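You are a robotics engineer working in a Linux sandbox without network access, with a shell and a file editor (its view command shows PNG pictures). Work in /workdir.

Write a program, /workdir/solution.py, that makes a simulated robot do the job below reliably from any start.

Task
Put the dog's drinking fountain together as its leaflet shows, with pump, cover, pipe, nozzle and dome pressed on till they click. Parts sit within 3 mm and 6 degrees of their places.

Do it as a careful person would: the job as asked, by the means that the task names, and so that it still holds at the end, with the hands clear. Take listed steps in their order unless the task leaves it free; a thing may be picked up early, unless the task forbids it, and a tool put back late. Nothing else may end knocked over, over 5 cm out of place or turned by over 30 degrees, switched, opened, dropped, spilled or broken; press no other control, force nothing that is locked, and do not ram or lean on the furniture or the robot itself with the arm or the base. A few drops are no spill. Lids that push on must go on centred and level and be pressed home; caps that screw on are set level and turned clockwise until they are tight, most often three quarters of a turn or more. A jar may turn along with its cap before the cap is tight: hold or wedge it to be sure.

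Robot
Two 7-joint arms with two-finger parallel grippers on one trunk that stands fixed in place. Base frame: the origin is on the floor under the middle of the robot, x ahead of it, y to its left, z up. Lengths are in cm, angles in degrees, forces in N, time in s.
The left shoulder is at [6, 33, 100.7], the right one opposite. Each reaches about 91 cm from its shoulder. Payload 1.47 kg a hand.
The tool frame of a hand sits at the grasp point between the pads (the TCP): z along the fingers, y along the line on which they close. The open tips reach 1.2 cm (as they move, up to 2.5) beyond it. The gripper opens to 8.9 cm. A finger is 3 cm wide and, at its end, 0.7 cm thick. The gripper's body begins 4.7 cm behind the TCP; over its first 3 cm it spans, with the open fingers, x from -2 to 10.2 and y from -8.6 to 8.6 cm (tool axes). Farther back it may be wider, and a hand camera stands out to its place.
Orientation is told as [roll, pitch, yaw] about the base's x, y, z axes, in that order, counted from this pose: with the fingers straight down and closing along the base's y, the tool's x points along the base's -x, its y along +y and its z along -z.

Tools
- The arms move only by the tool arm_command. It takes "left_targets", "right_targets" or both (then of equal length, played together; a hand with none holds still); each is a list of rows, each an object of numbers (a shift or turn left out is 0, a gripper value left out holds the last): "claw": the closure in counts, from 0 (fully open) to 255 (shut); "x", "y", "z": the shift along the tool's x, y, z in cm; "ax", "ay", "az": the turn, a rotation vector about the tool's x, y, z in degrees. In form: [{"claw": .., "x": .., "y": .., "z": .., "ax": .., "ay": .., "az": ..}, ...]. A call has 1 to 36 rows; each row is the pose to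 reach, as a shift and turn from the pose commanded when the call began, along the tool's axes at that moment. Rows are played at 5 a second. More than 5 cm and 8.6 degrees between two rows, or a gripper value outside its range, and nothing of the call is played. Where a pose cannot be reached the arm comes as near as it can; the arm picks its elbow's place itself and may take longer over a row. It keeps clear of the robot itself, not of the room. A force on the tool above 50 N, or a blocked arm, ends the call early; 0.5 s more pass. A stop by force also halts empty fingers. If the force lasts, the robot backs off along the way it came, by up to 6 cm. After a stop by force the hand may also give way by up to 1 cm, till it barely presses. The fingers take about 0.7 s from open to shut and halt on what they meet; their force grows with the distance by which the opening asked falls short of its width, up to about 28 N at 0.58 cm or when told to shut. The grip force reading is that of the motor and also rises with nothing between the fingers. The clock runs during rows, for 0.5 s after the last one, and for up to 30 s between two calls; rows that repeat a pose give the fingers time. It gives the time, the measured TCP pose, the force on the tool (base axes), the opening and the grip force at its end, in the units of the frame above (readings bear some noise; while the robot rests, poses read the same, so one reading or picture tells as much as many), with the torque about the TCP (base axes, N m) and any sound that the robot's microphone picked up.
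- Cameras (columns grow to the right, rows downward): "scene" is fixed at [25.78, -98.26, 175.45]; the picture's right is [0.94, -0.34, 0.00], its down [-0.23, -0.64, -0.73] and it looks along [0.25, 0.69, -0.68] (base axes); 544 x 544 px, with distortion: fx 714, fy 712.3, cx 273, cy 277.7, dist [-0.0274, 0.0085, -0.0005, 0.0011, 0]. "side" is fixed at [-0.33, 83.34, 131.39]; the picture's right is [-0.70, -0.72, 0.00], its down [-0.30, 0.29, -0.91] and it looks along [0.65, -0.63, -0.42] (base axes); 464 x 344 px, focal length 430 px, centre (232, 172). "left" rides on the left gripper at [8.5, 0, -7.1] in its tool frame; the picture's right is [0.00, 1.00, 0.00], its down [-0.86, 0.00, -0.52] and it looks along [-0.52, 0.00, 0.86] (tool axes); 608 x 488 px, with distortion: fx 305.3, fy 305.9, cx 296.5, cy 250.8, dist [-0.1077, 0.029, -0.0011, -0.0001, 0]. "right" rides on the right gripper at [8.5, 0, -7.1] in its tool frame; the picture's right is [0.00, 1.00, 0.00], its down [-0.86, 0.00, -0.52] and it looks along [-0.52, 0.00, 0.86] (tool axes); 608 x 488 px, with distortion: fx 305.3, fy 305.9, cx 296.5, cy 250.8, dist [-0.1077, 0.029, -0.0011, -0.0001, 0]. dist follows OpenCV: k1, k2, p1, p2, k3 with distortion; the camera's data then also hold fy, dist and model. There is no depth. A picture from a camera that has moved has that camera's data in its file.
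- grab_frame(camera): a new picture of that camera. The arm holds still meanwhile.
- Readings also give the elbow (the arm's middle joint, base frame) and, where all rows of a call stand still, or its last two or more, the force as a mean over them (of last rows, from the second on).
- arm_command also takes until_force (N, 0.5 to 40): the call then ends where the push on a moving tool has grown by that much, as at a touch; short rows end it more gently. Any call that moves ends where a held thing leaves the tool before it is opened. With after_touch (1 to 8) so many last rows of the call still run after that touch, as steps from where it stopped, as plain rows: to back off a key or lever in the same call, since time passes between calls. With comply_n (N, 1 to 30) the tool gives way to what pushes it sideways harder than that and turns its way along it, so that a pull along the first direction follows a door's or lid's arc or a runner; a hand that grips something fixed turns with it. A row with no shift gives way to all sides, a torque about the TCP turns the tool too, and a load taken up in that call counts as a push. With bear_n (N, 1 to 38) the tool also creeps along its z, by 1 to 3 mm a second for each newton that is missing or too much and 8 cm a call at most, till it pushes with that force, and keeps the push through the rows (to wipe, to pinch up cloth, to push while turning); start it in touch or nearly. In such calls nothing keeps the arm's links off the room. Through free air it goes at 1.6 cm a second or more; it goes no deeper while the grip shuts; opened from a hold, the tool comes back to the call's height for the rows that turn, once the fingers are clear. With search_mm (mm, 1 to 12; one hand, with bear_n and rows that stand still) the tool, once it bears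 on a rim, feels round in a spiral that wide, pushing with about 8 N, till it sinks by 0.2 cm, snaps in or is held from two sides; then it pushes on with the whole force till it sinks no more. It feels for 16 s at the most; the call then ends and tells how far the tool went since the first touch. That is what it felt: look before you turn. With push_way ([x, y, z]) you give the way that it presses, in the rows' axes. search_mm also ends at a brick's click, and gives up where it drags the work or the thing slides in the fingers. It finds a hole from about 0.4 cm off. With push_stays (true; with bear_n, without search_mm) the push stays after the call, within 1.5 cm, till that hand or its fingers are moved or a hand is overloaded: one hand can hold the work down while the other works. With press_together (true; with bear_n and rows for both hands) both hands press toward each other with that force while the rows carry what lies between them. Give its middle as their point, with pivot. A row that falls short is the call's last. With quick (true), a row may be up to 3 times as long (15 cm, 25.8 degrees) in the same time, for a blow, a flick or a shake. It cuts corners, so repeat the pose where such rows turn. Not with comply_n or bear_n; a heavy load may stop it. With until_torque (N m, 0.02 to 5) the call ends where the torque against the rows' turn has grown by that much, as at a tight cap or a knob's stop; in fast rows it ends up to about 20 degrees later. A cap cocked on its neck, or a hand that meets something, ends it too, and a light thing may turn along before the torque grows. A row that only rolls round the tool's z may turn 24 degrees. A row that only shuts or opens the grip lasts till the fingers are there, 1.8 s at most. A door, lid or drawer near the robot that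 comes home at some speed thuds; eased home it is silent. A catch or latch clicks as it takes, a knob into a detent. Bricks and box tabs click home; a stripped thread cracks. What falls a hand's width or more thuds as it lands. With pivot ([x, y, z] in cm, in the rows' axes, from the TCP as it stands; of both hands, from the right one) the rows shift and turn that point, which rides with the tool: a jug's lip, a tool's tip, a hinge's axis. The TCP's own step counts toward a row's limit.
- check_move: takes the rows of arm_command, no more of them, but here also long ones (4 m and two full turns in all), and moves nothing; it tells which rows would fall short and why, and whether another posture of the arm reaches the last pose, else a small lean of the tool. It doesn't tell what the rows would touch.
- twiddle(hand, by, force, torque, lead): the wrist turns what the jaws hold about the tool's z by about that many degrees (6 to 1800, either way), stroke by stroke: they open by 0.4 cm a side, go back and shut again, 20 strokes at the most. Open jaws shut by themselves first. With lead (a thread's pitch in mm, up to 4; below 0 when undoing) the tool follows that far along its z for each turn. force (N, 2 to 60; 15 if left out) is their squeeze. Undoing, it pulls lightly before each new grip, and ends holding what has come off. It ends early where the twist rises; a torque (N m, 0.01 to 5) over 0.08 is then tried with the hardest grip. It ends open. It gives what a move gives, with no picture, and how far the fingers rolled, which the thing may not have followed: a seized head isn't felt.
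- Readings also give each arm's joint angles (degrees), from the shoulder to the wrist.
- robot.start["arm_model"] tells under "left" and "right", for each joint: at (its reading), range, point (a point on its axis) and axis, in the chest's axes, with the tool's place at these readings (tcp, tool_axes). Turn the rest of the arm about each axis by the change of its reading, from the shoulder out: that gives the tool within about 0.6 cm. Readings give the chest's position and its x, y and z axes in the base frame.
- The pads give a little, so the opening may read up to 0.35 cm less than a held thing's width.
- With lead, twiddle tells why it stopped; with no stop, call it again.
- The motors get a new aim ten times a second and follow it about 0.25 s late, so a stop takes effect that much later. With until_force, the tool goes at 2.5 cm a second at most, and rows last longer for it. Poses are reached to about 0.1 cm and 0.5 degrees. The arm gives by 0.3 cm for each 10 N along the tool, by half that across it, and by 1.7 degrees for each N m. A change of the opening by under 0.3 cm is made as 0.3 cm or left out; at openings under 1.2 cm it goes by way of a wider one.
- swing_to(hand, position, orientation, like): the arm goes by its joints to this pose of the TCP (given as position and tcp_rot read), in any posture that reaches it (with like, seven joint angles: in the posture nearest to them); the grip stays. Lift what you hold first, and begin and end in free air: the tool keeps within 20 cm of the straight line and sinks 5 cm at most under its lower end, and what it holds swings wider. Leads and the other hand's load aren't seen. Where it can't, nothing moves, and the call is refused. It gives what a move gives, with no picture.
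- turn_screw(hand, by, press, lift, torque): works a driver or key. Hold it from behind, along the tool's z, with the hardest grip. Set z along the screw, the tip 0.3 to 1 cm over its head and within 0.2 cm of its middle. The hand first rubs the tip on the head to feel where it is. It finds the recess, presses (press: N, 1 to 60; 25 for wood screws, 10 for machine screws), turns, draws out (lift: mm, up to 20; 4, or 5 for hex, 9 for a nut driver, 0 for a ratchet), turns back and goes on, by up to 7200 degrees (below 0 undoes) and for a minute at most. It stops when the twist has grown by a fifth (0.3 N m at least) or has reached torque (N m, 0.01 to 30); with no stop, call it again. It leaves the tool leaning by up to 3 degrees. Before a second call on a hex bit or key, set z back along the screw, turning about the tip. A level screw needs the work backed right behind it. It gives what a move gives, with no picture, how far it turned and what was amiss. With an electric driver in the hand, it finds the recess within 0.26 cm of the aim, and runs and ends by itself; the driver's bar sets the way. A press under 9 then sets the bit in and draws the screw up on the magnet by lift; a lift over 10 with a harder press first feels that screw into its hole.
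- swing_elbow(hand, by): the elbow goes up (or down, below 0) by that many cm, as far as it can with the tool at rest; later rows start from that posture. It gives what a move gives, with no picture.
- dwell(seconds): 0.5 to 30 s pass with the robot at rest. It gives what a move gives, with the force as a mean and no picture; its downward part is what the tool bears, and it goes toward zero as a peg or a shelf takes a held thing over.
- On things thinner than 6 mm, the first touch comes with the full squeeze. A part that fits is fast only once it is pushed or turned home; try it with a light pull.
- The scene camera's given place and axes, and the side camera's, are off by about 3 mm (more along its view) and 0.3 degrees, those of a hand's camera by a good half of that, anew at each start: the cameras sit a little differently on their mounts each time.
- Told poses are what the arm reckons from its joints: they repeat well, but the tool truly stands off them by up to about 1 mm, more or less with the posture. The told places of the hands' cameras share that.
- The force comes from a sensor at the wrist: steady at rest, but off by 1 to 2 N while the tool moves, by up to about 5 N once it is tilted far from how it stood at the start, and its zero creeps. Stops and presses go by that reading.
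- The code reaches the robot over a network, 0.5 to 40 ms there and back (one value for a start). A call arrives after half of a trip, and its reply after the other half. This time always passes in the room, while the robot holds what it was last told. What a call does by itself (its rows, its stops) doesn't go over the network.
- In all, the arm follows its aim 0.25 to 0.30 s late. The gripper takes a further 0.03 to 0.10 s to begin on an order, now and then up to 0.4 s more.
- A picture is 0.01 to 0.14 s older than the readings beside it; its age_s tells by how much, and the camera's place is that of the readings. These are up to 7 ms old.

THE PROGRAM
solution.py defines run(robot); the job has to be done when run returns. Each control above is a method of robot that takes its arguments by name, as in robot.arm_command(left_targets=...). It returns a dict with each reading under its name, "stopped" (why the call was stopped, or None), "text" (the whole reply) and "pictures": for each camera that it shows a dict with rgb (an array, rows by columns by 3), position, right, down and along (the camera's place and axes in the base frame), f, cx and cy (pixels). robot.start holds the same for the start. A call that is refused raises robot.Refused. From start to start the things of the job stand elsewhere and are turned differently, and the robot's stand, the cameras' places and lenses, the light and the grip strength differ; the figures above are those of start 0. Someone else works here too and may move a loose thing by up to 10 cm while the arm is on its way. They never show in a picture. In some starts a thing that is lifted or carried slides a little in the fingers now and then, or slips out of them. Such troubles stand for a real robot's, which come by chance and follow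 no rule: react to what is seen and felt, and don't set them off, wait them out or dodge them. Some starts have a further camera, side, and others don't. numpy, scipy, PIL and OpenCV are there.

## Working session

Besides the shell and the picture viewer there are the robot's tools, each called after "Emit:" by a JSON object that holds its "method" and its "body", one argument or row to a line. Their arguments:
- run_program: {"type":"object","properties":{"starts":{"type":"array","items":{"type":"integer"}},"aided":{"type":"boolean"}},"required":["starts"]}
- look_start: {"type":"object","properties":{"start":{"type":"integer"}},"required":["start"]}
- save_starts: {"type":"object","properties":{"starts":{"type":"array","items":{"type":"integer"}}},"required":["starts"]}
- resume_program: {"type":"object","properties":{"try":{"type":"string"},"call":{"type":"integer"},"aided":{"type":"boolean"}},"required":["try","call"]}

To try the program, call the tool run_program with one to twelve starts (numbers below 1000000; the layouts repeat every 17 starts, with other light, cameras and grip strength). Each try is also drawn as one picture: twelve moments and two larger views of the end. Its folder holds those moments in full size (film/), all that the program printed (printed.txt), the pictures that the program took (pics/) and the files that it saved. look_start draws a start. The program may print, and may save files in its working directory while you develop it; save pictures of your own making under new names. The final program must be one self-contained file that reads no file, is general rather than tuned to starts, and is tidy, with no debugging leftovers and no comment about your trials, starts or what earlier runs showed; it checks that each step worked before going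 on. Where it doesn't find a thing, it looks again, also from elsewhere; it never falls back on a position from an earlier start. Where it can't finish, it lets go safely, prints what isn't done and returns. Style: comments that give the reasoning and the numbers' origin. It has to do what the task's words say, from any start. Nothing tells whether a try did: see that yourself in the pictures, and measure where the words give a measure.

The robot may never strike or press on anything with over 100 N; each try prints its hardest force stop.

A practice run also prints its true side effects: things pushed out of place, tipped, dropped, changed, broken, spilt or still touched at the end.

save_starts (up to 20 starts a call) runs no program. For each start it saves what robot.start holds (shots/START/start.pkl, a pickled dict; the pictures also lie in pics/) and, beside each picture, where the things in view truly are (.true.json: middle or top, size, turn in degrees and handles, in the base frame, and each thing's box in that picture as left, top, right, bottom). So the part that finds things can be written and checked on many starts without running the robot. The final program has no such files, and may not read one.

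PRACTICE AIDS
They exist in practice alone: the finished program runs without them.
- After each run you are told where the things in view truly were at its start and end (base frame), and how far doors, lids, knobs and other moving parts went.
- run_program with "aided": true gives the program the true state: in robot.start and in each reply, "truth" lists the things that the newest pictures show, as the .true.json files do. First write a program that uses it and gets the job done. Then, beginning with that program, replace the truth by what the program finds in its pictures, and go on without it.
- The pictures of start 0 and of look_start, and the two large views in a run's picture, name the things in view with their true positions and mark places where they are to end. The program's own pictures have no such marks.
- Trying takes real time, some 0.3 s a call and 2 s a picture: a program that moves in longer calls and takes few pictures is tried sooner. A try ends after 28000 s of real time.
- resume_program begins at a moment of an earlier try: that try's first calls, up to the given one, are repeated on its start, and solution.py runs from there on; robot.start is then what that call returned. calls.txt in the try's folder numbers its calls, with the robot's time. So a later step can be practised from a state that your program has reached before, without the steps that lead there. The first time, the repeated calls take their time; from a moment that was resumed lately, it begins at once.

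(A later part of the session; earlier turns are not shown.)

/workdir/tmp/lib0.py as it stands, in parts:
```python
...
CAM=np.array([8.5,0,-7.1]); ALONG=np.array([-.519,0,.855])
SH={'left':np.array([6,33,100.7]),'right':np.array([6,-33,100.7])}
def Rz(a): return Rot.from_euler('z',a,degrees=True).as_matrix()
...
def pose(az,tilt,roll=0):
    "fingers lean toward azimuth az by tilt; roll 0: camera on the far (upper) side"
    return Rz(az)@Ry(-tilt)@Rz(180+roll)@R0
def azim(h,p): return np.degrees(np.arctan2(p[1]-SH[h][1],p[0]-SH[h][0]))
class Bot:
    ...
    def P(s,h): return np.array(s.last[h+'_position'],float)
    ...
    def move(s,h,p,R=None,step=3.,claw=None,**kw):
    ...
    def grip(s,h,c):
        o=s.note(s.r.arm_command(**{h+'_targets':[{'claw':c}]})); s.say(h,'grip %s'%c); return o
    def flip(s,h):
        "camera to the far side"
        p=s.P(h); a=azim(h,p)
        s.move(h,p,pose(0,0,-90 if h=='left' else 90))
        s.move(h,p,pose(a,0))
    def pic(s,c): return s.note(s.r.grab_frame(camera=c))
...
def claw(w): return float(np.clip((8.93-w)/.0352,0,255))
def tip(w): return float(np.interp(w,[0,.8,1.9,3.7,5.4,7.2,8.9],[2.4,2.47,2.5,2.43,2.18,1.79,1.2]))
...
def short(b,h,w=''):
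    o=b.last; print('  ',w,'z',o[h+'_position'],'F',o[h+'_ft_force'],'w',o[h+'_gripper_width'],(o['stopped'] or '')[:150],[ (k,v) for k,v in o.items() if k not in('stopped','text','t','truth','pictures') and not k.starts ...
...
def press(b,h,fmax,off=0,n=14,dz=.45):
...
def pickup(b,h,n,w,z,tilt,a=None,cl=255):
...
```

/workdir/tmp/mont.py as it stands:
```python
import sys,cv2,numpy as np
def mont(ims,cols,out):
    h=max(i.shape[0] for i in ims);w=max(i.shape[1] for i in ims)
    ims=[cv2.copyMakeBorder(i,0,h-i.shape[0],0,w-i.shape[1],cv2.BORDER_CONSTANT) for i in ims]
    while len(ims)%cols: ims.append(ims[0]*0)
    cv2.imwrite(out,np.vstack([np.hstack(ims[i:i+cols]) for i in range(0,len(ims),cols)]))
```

```bash
cd /workdir; cat > tmp/show.sh <<'E'
#!/bin/bash
d=$(ls -d /workdir/runs/* | tail -1); echo $d
grep -vE "^(left|right) ->" $d/printed.txt | sed -e 's/stopped in row.*//' -e "s/'size': [^]]*]//" -e "s/, 'box.*//" -e 's/ q \[.*//' | cut -c1-200
E
chmod +x tmp/show.sh; tmp/show.sh
```

```text
/workdir/runs/008_start8
{'fountain basin': {'name': 'fountain basin', 'centre': [66.3, -1.8, 77.1], , 'yaw': -87.0, 'tilt': 0, 'foot_top_z': [74.0, 80.3]}, 'impeller': {'name': 'impeller', 'centre': [66.3, -1.8, 77.5], 'size
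===== f1
right grip 255 at [49.64, -10.17, 77.23] [-0.1, 0.1, 92.1] F [-0.1, 0.2, 0.0] T [-0.04, -0.03, 0.01] w 4.93 27.7
{'name': 'charcoal filter', 'centre': [49.7, -10.2, 74.9], , 'yaw': -88.0, 'tilt': 0, 'foot_top_z': [74.0, 75.7]}
{'name': 'charcoal filter', 'centre': [49.7, -10.2, 89.6], , 'yaw': -88.0, 'tilt': 0, 'foot_top_z': [88.8, 90.5]}
   touch foot=86.96 z [67.56, 0.59, 90.19] F [-0.8, -0.4, 1.5] w 4.93 
right grip 77.55681818181816 at [67.58, 0.71, 90.06] [-0.2, -0.1, 150.9] F [0.9, 1.6, -1.2] T [0.09, -0.08, 0.0] w 6.13 0.0
{'name': 'charcoal filter', 'centre': [67.3, 0.1, 87.9], , 'yaw': -29.0, 'tilt': 0, 'foot_top_z': [87.0, 88.8]}
{'name': 'charcoal filter', 'centre': [67.3, 0.0, 90.0], , 'yaw': -29.0, 'tilt': 0, 'foot_top_z': [89.1, 90.8]}
===== f2
right grip 255 at [48.44, -27.43, 78.24] [0.1, -0.1, -100.7] F [-0.5, 0.0, 20.1] T [-0.15, 0.29, -0.02] w 1.68 27.6
{'name': 'charcoal filter', 'centre': [47.0, -27.3, 74.8], , 'yaw': -101.0, 'tilt': 0, 'foot_top_z': [74.0, 75.7]}
{'name': 'charcoal filter', 'centre': [46.5, -27.4, 74.9], , 'yaw': -101.0, 'tilt': 0, 'foot_top_z': [74.0, 75.7]}
   touch foot=83.13 z [64.9, -4.66, 87.37] F [0.2, -0.2, 0.6] w 1.68 
right grip 77.55681818181816 at [64.83, -4.69, 87.34] [-0.2, -0.1, 150.9] F [-0.2, -0.3, 0.2] T [-0.01, 0.03, 0.01] w 6.16 0.2
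{'name': 'charcoal filter', 'centre': [46.5, -27.4, 74.9], , 'yaw': -101.0, 'tilt': 0, 'foot_top_z': [74.0, 75.7]}
{'name': 'charcoal filter', 'centre': [46.5, -27.4, 74.9], , 'yaw': -101.0, 'tilt': 0, 'foot_top_z': [74.0, 75.7]}
steel drinking plate
right grip 255 at [75.13, -32.71, 77.83] [0.2, 8.1, -179.6] F [-0.8, 0.4, 1.5] T [0.04, 0.01, 0.03] w 2.91 27.5
{'name': 'steel drinking plate', 'centre': [75.1, -32.8, 75.2], , 'yaw': 162.0, 'tilt': 0, 'foot_top_z': [74.0, 76.4]}
{'name': 'steel drinking plate', 'centre': [75.0, -32.7, 89.3], , 'yaw': 162.0, 'tilt': 0, 'foot_top_z': [88.1, 90.5]}
   touch foot=88.26 z [66.3, -1.7, 92.09] F [-0.1, 0.3, 0.5] w 2.91 
   foot=88.21 rot [0.2, 8.1, -152.8] T [-0.14, 0.15, 0.01] z [66.15, -1.81, 92.04] F [0.1, 0.1, 4.0] w 2.91  []
   foot=88.14 rot [0.2, 8.2, -152.8] T [-0.19, 0.17, 0.0] z [66.03, -1.87, 91.97] F [-0.6, 0.0, 8.2] w 2.91  []
tot [-0.35545935 -0.19058504 -0.9       ]
   back z [66.26, -1.74, 92.03] F [-0.1, 0.1, -0.1] w 2.91  []
right grip 125.8522727272727 at [66.26, -1.74, 92.02] [0.1, 8.1, -152.8] F [-0.2, 0.2, 0.2] T [-0.02, -0.04, 0.0] w 4.48 0.1
{'name': 'steel drinking plate', 'centre': [66.5, -1.5, 87.7], , 'yaw': -174.0, 'tilt': 36, 'foot_top_z': [81.8, 93.6]}
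{'name': 'steel drinking plate', 'centre': [66.5, -1.5, 87.7], , 'yaw': -174.0, 'tilt': 36, 'foot_top_z': [81.8, 93.6]}
```

```bash
cd /workdir; sed -n '/===== f2/,/touch/p' runs/008_start8/printed.txt | cut -c1-230 | head -8; python3 -c "
import sys,glob,cv2; sys.path.insert(0,'tmp')
from mont import mont
fs=sorted(glob.glob('runs/008_start8/pics/*_right.png'))
fs=[f for f in fs if int(f.split('/')[-1][:3])>0]
print([f[-14:] for f in fs])
mont([cv2.imread(f)[128:,56:536] for f in fs[-18:][:9]],3,'tmp/b.png')
"
```

```text
===== f2
right -> [ 48.  -27.5  92. ] at [48.01, -27.49, 92.01] [0.1, 0.2, -100.6] F [0.4, 0.1, -0.6] T [-0.01, 0.06, 0.01] w 6.55 0.2 q [-16.1, -6.1, 23.0, 131.4, 3.1, 54.1, -74.4] t 282.2 None []
right -> [ 48.   -27.5   81.27] at [48.03, -27.57, 81.3] [-0.2, 0.1, -100.8] F [0.3, 0.2, -0.2] T [-0.03, 0.02, 0.0] w 6.55 0.0 q [-15.2, 7.0, 22.4, 137.7, -4.3, 36.1, -68.7] t 283.5 None []
right -> [ 48.   -27.5   77.27] at [48.03, -27.47, 77.55] [-0.1, 0.1, -100.8] F [-0.6, -0.2, 6.0] T [0.11, 0.17, 0.01] w 6.64 2.1 q [-14.0, 13.0, 20.7, 138.3, -8.9, 29.9, -65.3] t 285.1 None []
right grip 255 at [48.44, -27.43, 78.24] [0.1, -0.1, -100.7] F [-0.5, 0.0, 20.1] T [-0.15, 0.29, -0.02] w 1.68 27.6 q [-17.0, 12.8, 23.8, 137.4, -10.1, 31.2, -64.5] t 286.3 None []
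{'name': 'charcoal filter', 'centre': [47.0, -27.3, 74.8], 'size': [10.7, 5.1, 1.7], 'yaw': -101.0, 'tilt': 0, 'foot_top_z': [74.0, 75.7]}
right -> [ 48.  -27.5  92. ] at [47.57, -27.61, 91.01] [-0.2, -0.1, -100.8] F [-0.1, -0.2, -0.4] T [0.03, -0.02, 0.0] w 1.68 28.4 q [-18.4, -5.9, 25.3, 132.8, 3.1, 52.8, -74.3] t 288.1 None []
{'name': 'charcoal filter', 'centre': [46.5, -27.4, 74.9], 'size': [10.7, 5.1, 1.7], 'yaw': -101.0, 'tilt': 0, 'foot_top_z': [74.0, 75.7]}
['/280_right.png', '/283_right.png', '/285_right.png', '/288_right.png', '/292_right.png', '/294_right.png', '/297_right.png', '/300_right.png', '/302_right.png', '/306_right.png', '/309_right.png', '/311_right.png', '/314_right.png', '/317_right.png', '/319_right.png', '/324_right.png', '/330_right.png', '/332_right.png']
```

View /workdir/tmp/b.png

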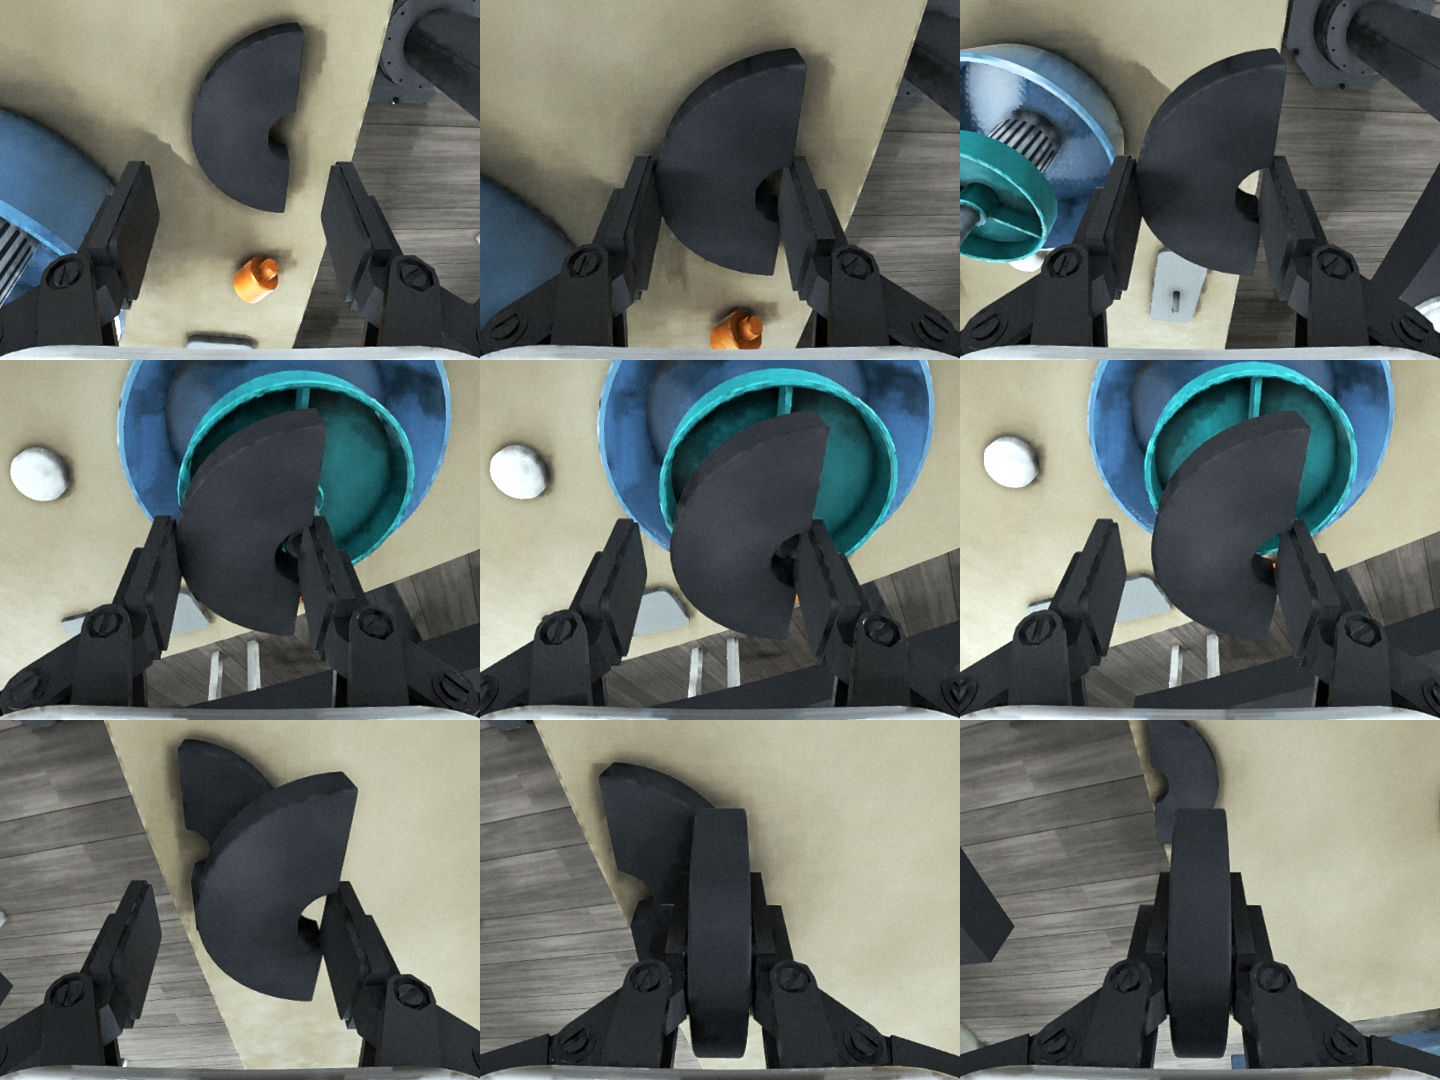

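```bash
cd /workdir; cat tmp/lib0.py > solution.py; cat >> solution.py <<'E'
def run(robot):
    b=Bot(robot); b.pic('scene'); b.pic('side')
    B=np.array(b.truth['fountain basin']['centre']); h='right'
    for n,a2,side,tilt,uc,d in (('f1',-29,1,0,-4.35,.7),('f2',-29,-1,22,-3.9,.9)):
        print('=====',n)
        t=b.truth[n]; y=t['yaw']; a=y if side>0 else y+180
        C=np.array([*t['centre'][:2],74])-Rz(y)@[0,2.85,0]
        R=pose(a,tilt); w=4.8
        c=C+Rz(a)@[uc,2.7*side,1.7-d+.5]-R@[-1.05,0,tip(w)-.5]
        b.move(h,[c[0],c[1],92],R,claw=claw(w+1.6))
        b.move(h,c+[0,0,4]); b.move(h,c,step=1)
        b.grip(h,255); b.pic(h); print(b.truth[n])
        off=Rz(a2-a)@(b.P(h)-C)
        b.move(h,[c[0],c[1],93]); b.pic(h); print(b.truth[n])
        if side<0: b.move(h,b.P(h),pose(20,tilt))
        b.move(h,np.r_[B[:2],89]+off,pose(a2,tilt))
        b.move(h,np.r_[B[:2],85.5]+off); b.pic(h); print(b.truth[n])
        b.move(h,np.r_[B[:2],82]+off,step=.3,until_force=2)
        short(b,h,'touch foot=%.2f'%(b.P(h)[2]-off[2]))
        b.grip(h,claw(5.8)); b.pic(h); print(b.truth[n])
        b.move(h,[*b.P(h)[:2],94]);b.pic(h); print(b.truth[n])
    n='steel drinking plate'; print(n)
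    a2=azim(h,B); off=Rz(a2)@pickup(b,h,n,3,1.25,8)
    b.move(h,b.P(h)+[0,0,3])
    b.move(h,np.r_[B[:2],90]+off,pose(a2,8))
    b.move(h,np.r_[B[:2],88.5]+off); b.pic(h)
    b.move(h,np.r_[B[:2],82]+off,step=.3,until_force=3)
    short(b,h,'touch foot=%.2f'%(b.P(h)[2]-off[2]))
    press(b,h,8,off[2])
    b.grip(h,claw(4.5)); b.pic(h); print(b.truth[n])
    b.move(h,[*b.P(h)[:2],95]);b.pic(h); print(b.truth[n])
    b.move(h,[48,-30,102],pose(0,0))
E
```

```text
(no output)
```

Emit:
{"method": "resume_program", "body": {
  "try": "007_start8",
  "call": 241,
  "aided": true
}}

```text
start 8: the program ran to its end; ended at 328 s after 54 calls; force stops 0; side effects: none; picture: runs/009_start8/film.png
truly, at the start (base frame, cm): fountain basin middle [66.2, -1.7, 77.1], turned -87.0 degrees; impeller middle [69.2, 24.8, 75.3], turned 173.0 degrees; foam sleeve middle [62.4, -45.8, 75.7], turned 160.0 degrees; slotted tower middle [52.4, 47.2, 78.0], turned -71.0 degrees; filter holder middle [67.3, 43.5, 75.5], turned -134.0 degrees; charcoal filter middle [49.7, -10.2, 74.9], turned -88.0 degrees; charcoal filter middle [48.0, -27.5, 74.9], turned -101.0 degrees; steel drinking plate middle [75.1, -32.7, 75.2], turned 162.0 degrees; pump middle [55.8, -28.1, 75.6], turned 176.0 degrees; pump cover middle [78.9, -18.4, 75.6], turned -28.0 degrees; riser pipe middle [52.0, 24.9, 79.1], turned -97.0 degrees; nozzle middle [48.0, 2.2, 75.3], turned -121.0 degrees; splash dome middle [72.6, 18.2, 75.0], turned 89.0 degrees; peg stand middle [52.0, 24.9, 75.9], turned -97.0 degrees
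truly, at the end (base frame, cm): fountain basin middle [66.3, -1.8, 77.1], turned -87.0 degrees; slotted tower middle [66.3, -1.8, 78.6], turned -114.0 degrees; filter holder middle [66.3, -1.8, 83.3], turned 156.0 degrees; charcoal filter middle [67.5, 0.8, 83.7], turned -25.0 degrees; charcoal filter middle [50.4, -27.0, 74.9], turned -100.0 degrees; steel drinking plate middle [66.2, -1.9, 85.2], turned -170.0 degrees; riser pipe middle [66.3, -1.8, 83.7], turned -130.0 degrees; nozzle middle [48.0, 2.2, 75.3], turned -121.0 degrees; splash dome middle [72.6, 18.2, 75.0], turned 89.0 degrees; peg stand middle [52.0, 24.9, 75.9], turned -97.0 degrees
, 62.9, -25.4, 70.7, 11.7] t 311.1 None []
right -> [66.3  -1.79 93.84] at [66.2, -1.87, 93.79] [0.2, 7.8, -152.7] F [-0.2, 0.5, -1.4] T [-0.07, -0.05, -0.01] w 2.91 27.4 q [2.5, 43.6, 40.0, 70.1, -29.5, 68.0, 14.5] t 314.6 None []
right -> [66.3  -1.79 92.34] at [66.35, -1.69, 92.44] [0.2, 8.0, -152.7] F [-0.6, 0.6, -0.4] T [-0.05, -0.09, 0.0] w 2.91 27.3 q [2.6, 44.4, 39.5, 71.1, -29.9, 66.1, 14.9] t 315.4 None []
right -> [66.3  -1.79 85.84] at [66.28, -1.77, 87.84] [0.1, 8.1, -152.7] F [0.2, 0.2, 0.1] T [-0.03, -0.01, 0.01] w 2.91 27.8 q [1.1, 47.0, 39.9, 75.4, -32.9, 60.5, 16.9] t 319.6 stopped in row 18 (right hand): the force on the tool changed by as much as was asked; the commanded pose now lies on the row's line, as far along as the tool got [('stopped in row 18 (right hand)', "the force on the tool changed by as much as was asked; the commanded pose now lies on the row's line, as far along as the tool got")]
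   touch foot=84.00 z [66.28, -1.77, 87.84] F [0.2, 0.2, 0.1] w 2.91 stopped in row 18 (right hand): the force on the tool changed by as much as was asked; the commanded pose now lies on the row's line, as far along as  [('stopped in row 18 (right hand)', "the force on the tool changed by as much as was asked; the commanded pose now lies on the row's line, as far along as the tool got")]
   foot=84.03 rot [0.0, 8.4, -152.7] T [-0.06, -0.05, 0.01] z [66.24, -1.78, 87.87] F [1.5, 1.2, 4.1] w 2.91  []
   foot=84.02 rot [-0.1, 8.8, -152.7] T [-0.06, 0.04, -0.02] z [66.25, -1.77, 87.86] F [2.1, 1.6, 9.5] w 2.91  []
tot [-0.33360467 -0.16630481 -0.9       ]
   back z [66.24, -1.78, 87.86] F [-0.8, -0.3, 2.2] w 2.91  []
right grip 125.8522727272727 at [66.23, -1.82, 87.7] [0.0, 8.0, -152.7] F [0.1, 0.4, 0.0] T [-0.06, 0.0, 0.0] w 4.48 0.1 q [1.1, 46.9, 39.7, 75.7, -32.7, 60.2, 16.9] t 322.9 None []
{'name': 'steel drinking plate', 'centre': [66.2, -1.9, 85.2], 'size': [12.4, 12.4, 2.4], 'yaw': -170.0, 'tilt': 0, 'foot_top_z': [84.0, 86.4]}
right -> [66.23 -1.82 95.  ] at [66.28, -1.77, 94.97] [0.0, 8.1, -152.7] F [0.2, -0.1, 0.0] T [0.02, 0.02, 0.02] w 4.48 0.1 q [2.5, 43.5, 40.7, 68.6, -29.4, 69.4, 14.3] t 324.9 None []
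{'name': 'steel drinking plate', 'centre': [66.2, -1.9, 85.2], 'size': [12.4, 12.4, 2.4], 'yaw': -170.0, 'tilt': 0, 'foot_top_z': [84.0, 86.4]}
right -> [ 48. -30. 102.] at [48.07, -30.0, 102.1] [0.0, -0.1, -179.9] F [-0.5, -0.2, -0.1] T [0.03, -0.08, -0.01] w 4.48 0.0 q [-35.3, -13.5, 35.8, 119.3, 8.3, 71.9, -3.0] t 327.9 None []
```

```bash
cd /workdir; tmp/show.sh; python3 -c "
import sys,glob,cv2; sys.path.insert(0,'tmp')
from mont import mont
fs=sorted(glob.glob('runs/009_start8/pics/*_right.png'))
mont([cv2.imread(f)[48:408,56:536] for f in [fs[i] for i in (-16,-14,-12,-11,-9,-8,-7,-3,-1)]],3,'tmp/b.png')
"
```

```text
/workdir/runs/009_start8
===== f1
right grip 255 at [49.32, -6.89, 77.28] [0.1, 0.1, 91.9] F [0.1, 0.0, 0.0] T [0.0, 0.0, 0.0] w 4.73 27.9
{'name': 'charcoal filter', 'centre': [49.7, -10.3, 74.9], , 'yaw': -89.0, 'tilt': 0, 'foot_top_z': [74.0, 75.7]}
{'name': 'charcoal filter', 'centre': [49.8, -10.3, 90.6], , 'yaw': -89.0, 'tilt': 0, 'foot_top_z': [89.8, 91.5]}
{'name': 'charcoal filter', 'centre': [67.7, 0.6, 86.4], , 'yaw': -30.0, 'tilt': 0, 'foot_top_z': [85.5, 87.2]}
   touch foot=83.75 z [64.63, 2.12, 87.03] F [-0.2, -0.1, 0.3] w 4.68 
right grip 88.92045454545453 at [64.58, 2.02, 87.02] [-0.1, -0.1, 151.2] F [-0.3, 0.2, 0.2] T [-0.03, -0.05, -0.01] w 5.77 0.0
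{'name': 'charcoal filter', 'centre': [67.7, 0.6, 83.7], , 'yaw': -30.0, 'tilt': 0, 'foot_top_z': [82.9, 84.6]}
{'name': 'charcoal filter', 'centre': [67.7, 0.6, 83.7], , 'yaw': -30.0, 'tilt': 0, 'foot_top_z': [82.9, 84.6]}
===== f2
right grip 255 at [47.39, -31.08, 77.7] [0.8, 21.9, -101.1] F [-0.4, -0.1, 7.3] T [-0.08, -0.24, -0.07] w 4.17 27.2
{'name': 'charcoal filter', 'centre': [48.5, -27.4, 75.1], , 'yaw': -97.0, 'tilt': 5, 'foot_top_z': [73.8, 76.3]}
{'name': 'charcoal filter', 'centre': [50.4, -27.0, 74.9], , 'yaw': -100.0, 'tilt': 0, 'foot_top_z': [74.0, 75.7]}
{'name': 'charcoal filter', 'centre': [50.4, -27.0, 74.9], , 'yaw': -100.0, 'tilt': 0, 'foot_top_z': [74.0, 75.7]}
   touch foot=82.78 z [61.79, -2.7, 86.48] F [1.8, 0.1, -0.4] w 0.0 
right grip 88.92045454545453 at [61.72, -2.67, 86.72] [-0.3, 22.0, 150.9] F [-0.5, -0.9, 1.7] T [0.06, -0.03, 0.03] w 5.85 0.2
{'name': 'charcoal filter', 'centre': [50.4, -27.0, 74.9], , 'yaw': -100.0, 'tilt': 0, 'foot_top_z': [74.0, 75.7]}
{'name': 'charcoal filter', 'centre': [50.4, -27.0, 74.9], , 'yaw': -100.0, 'tilt': 0, 'foot_top_z': [74.0, 75.7]}
steel drinking plate
right grip 255 at [75.11, -32.69, 77.84] [0.4, 7.9, -180.0] F [0.2, 0.1, 0.3] T [0.01, -0.03, -0.02] w 2.91 28.1
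{'name': 'steel drinking plate', 'centre': [75.1, -32.7, 75.2], , 'yaw': 162.0, 'tilt': 0, 'foot_top_z': [74.0, 76.4]}
{'name': 'steel drinking plate', 'centre': [75.0, -32.8, 89.4], , 'yaw': 162.0, 'tilt': 0, 'foot_top_z': [88.2, 90.6]}
   touch foot=84.00 z [66.28, -1.77, 87.84] F [0.2, 0.2, 0.1] w 2.91 
   foot=84.03 rot [0.0, 8.4, -152.7] T [-0.06, -0.05, 0.01] z [66.24, -1.78, 87.87] F [1.5, 1.2, 4.1] w 2.91  []
   foot=84.02 rot [-0.1, 8.8, -152.7] T [-0.06, 0.04, -0.02] z [66.25, -1.77, 87.86] F [2.1, 1.6, 9.5] w 2.91  []
tot [-0.33360467 -0.16630481 -0.9       ]
   back z [66.24, -1.78, 87.86] F [-0.8, -0.3, 2.2] w 2.91  []
right grip 125.8522727272727 at [66.23, -1.82, 87.7] [0.0, 8.0, -152.7] F [0.1, 0.4, 0.0] T [-0.06, 0.0, 0.0] w 4.48 0.1
{'name': 'steel drinking plate', 'centre': [66.2, -1.9, 85.2], , 'yaw': -170.0, 'tilt': 0, 'foot_top_z': [84.0, 86.4]}
{'name': 'steel drinking plate', 'centre': [66.2, -1.9, 85.2], , 'yaw': -170.0, 'tilt': 0, 'foot_top_z': [84.0, 86.4]}
```

View /workdir/tmp/b.png

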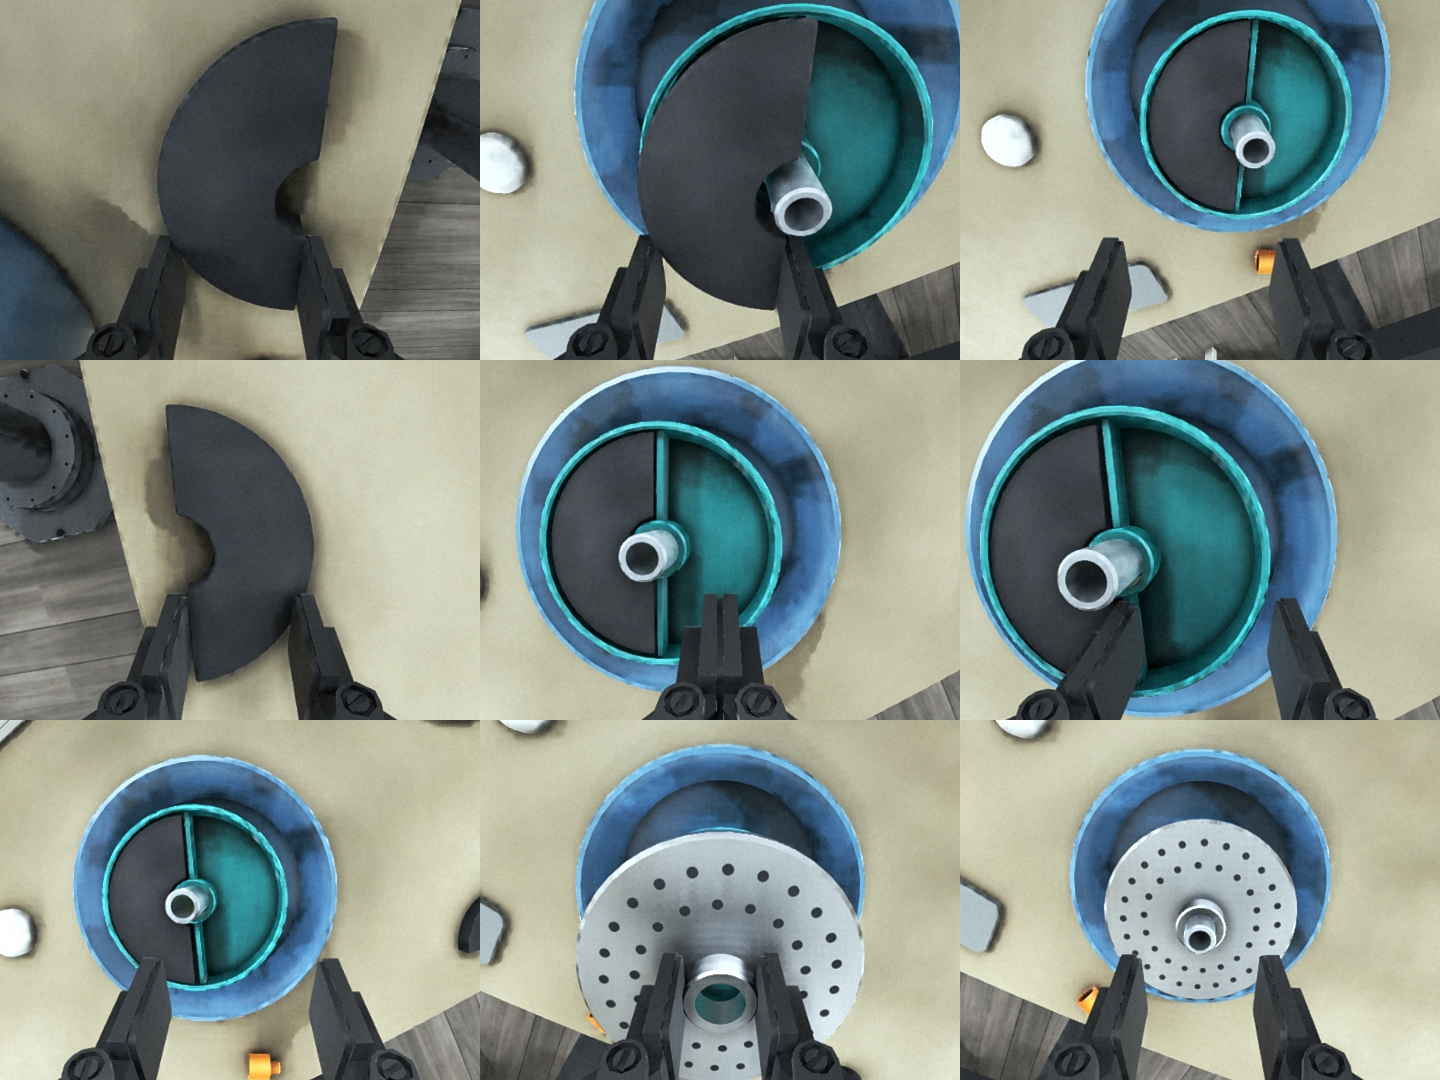

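```bash
cd /workdir; cat tmp/lib0.py > solution.py; cat >> solution.py <<'E'
import pickle
def run(robot):
    b=Bot(robot); b.say=lambda *a:None; out=[]
    def shot(h,tag):
        o=b.pic(h); out.append(dict(tag=tag,hand=h,pic=o['pictures'][h],truth=o['truth'],P=b.P(h),R=b.R(h),w=b.last[h+'_gripper_width']))
    for h in ('left','right'):
        b.move(h,[45,36 if h=='left' else -36,105])
        b.flip(h)
    for h,sg in (('left',1),('right',-1)):
        for y in (12,38):
            R=pose(0,31); b.move(h,np.array([60,y*sg,116])-R@CAM,R); shot(h,'survey')
        T=b.truth
        names=('nozzle','impeller','fountain basin') if h=='left' else ('pump','f1')
        for n in names:
            if n not in T: continue
            c=np.array(T[n]['centre']); a=azim(h,c); r=np.linalg.norm((c-SH[h])[:2])
            R=pose(a,max(10,(r-68)*2.6)); b.move(h,c-R[:,2]*12,R); shot(h,n)
        b.move(h,[45,36*sg,105],pose(0,0))
    pickle.dump(out,open('shots.pkl','wb'))
E
```

```text
(no output)
```

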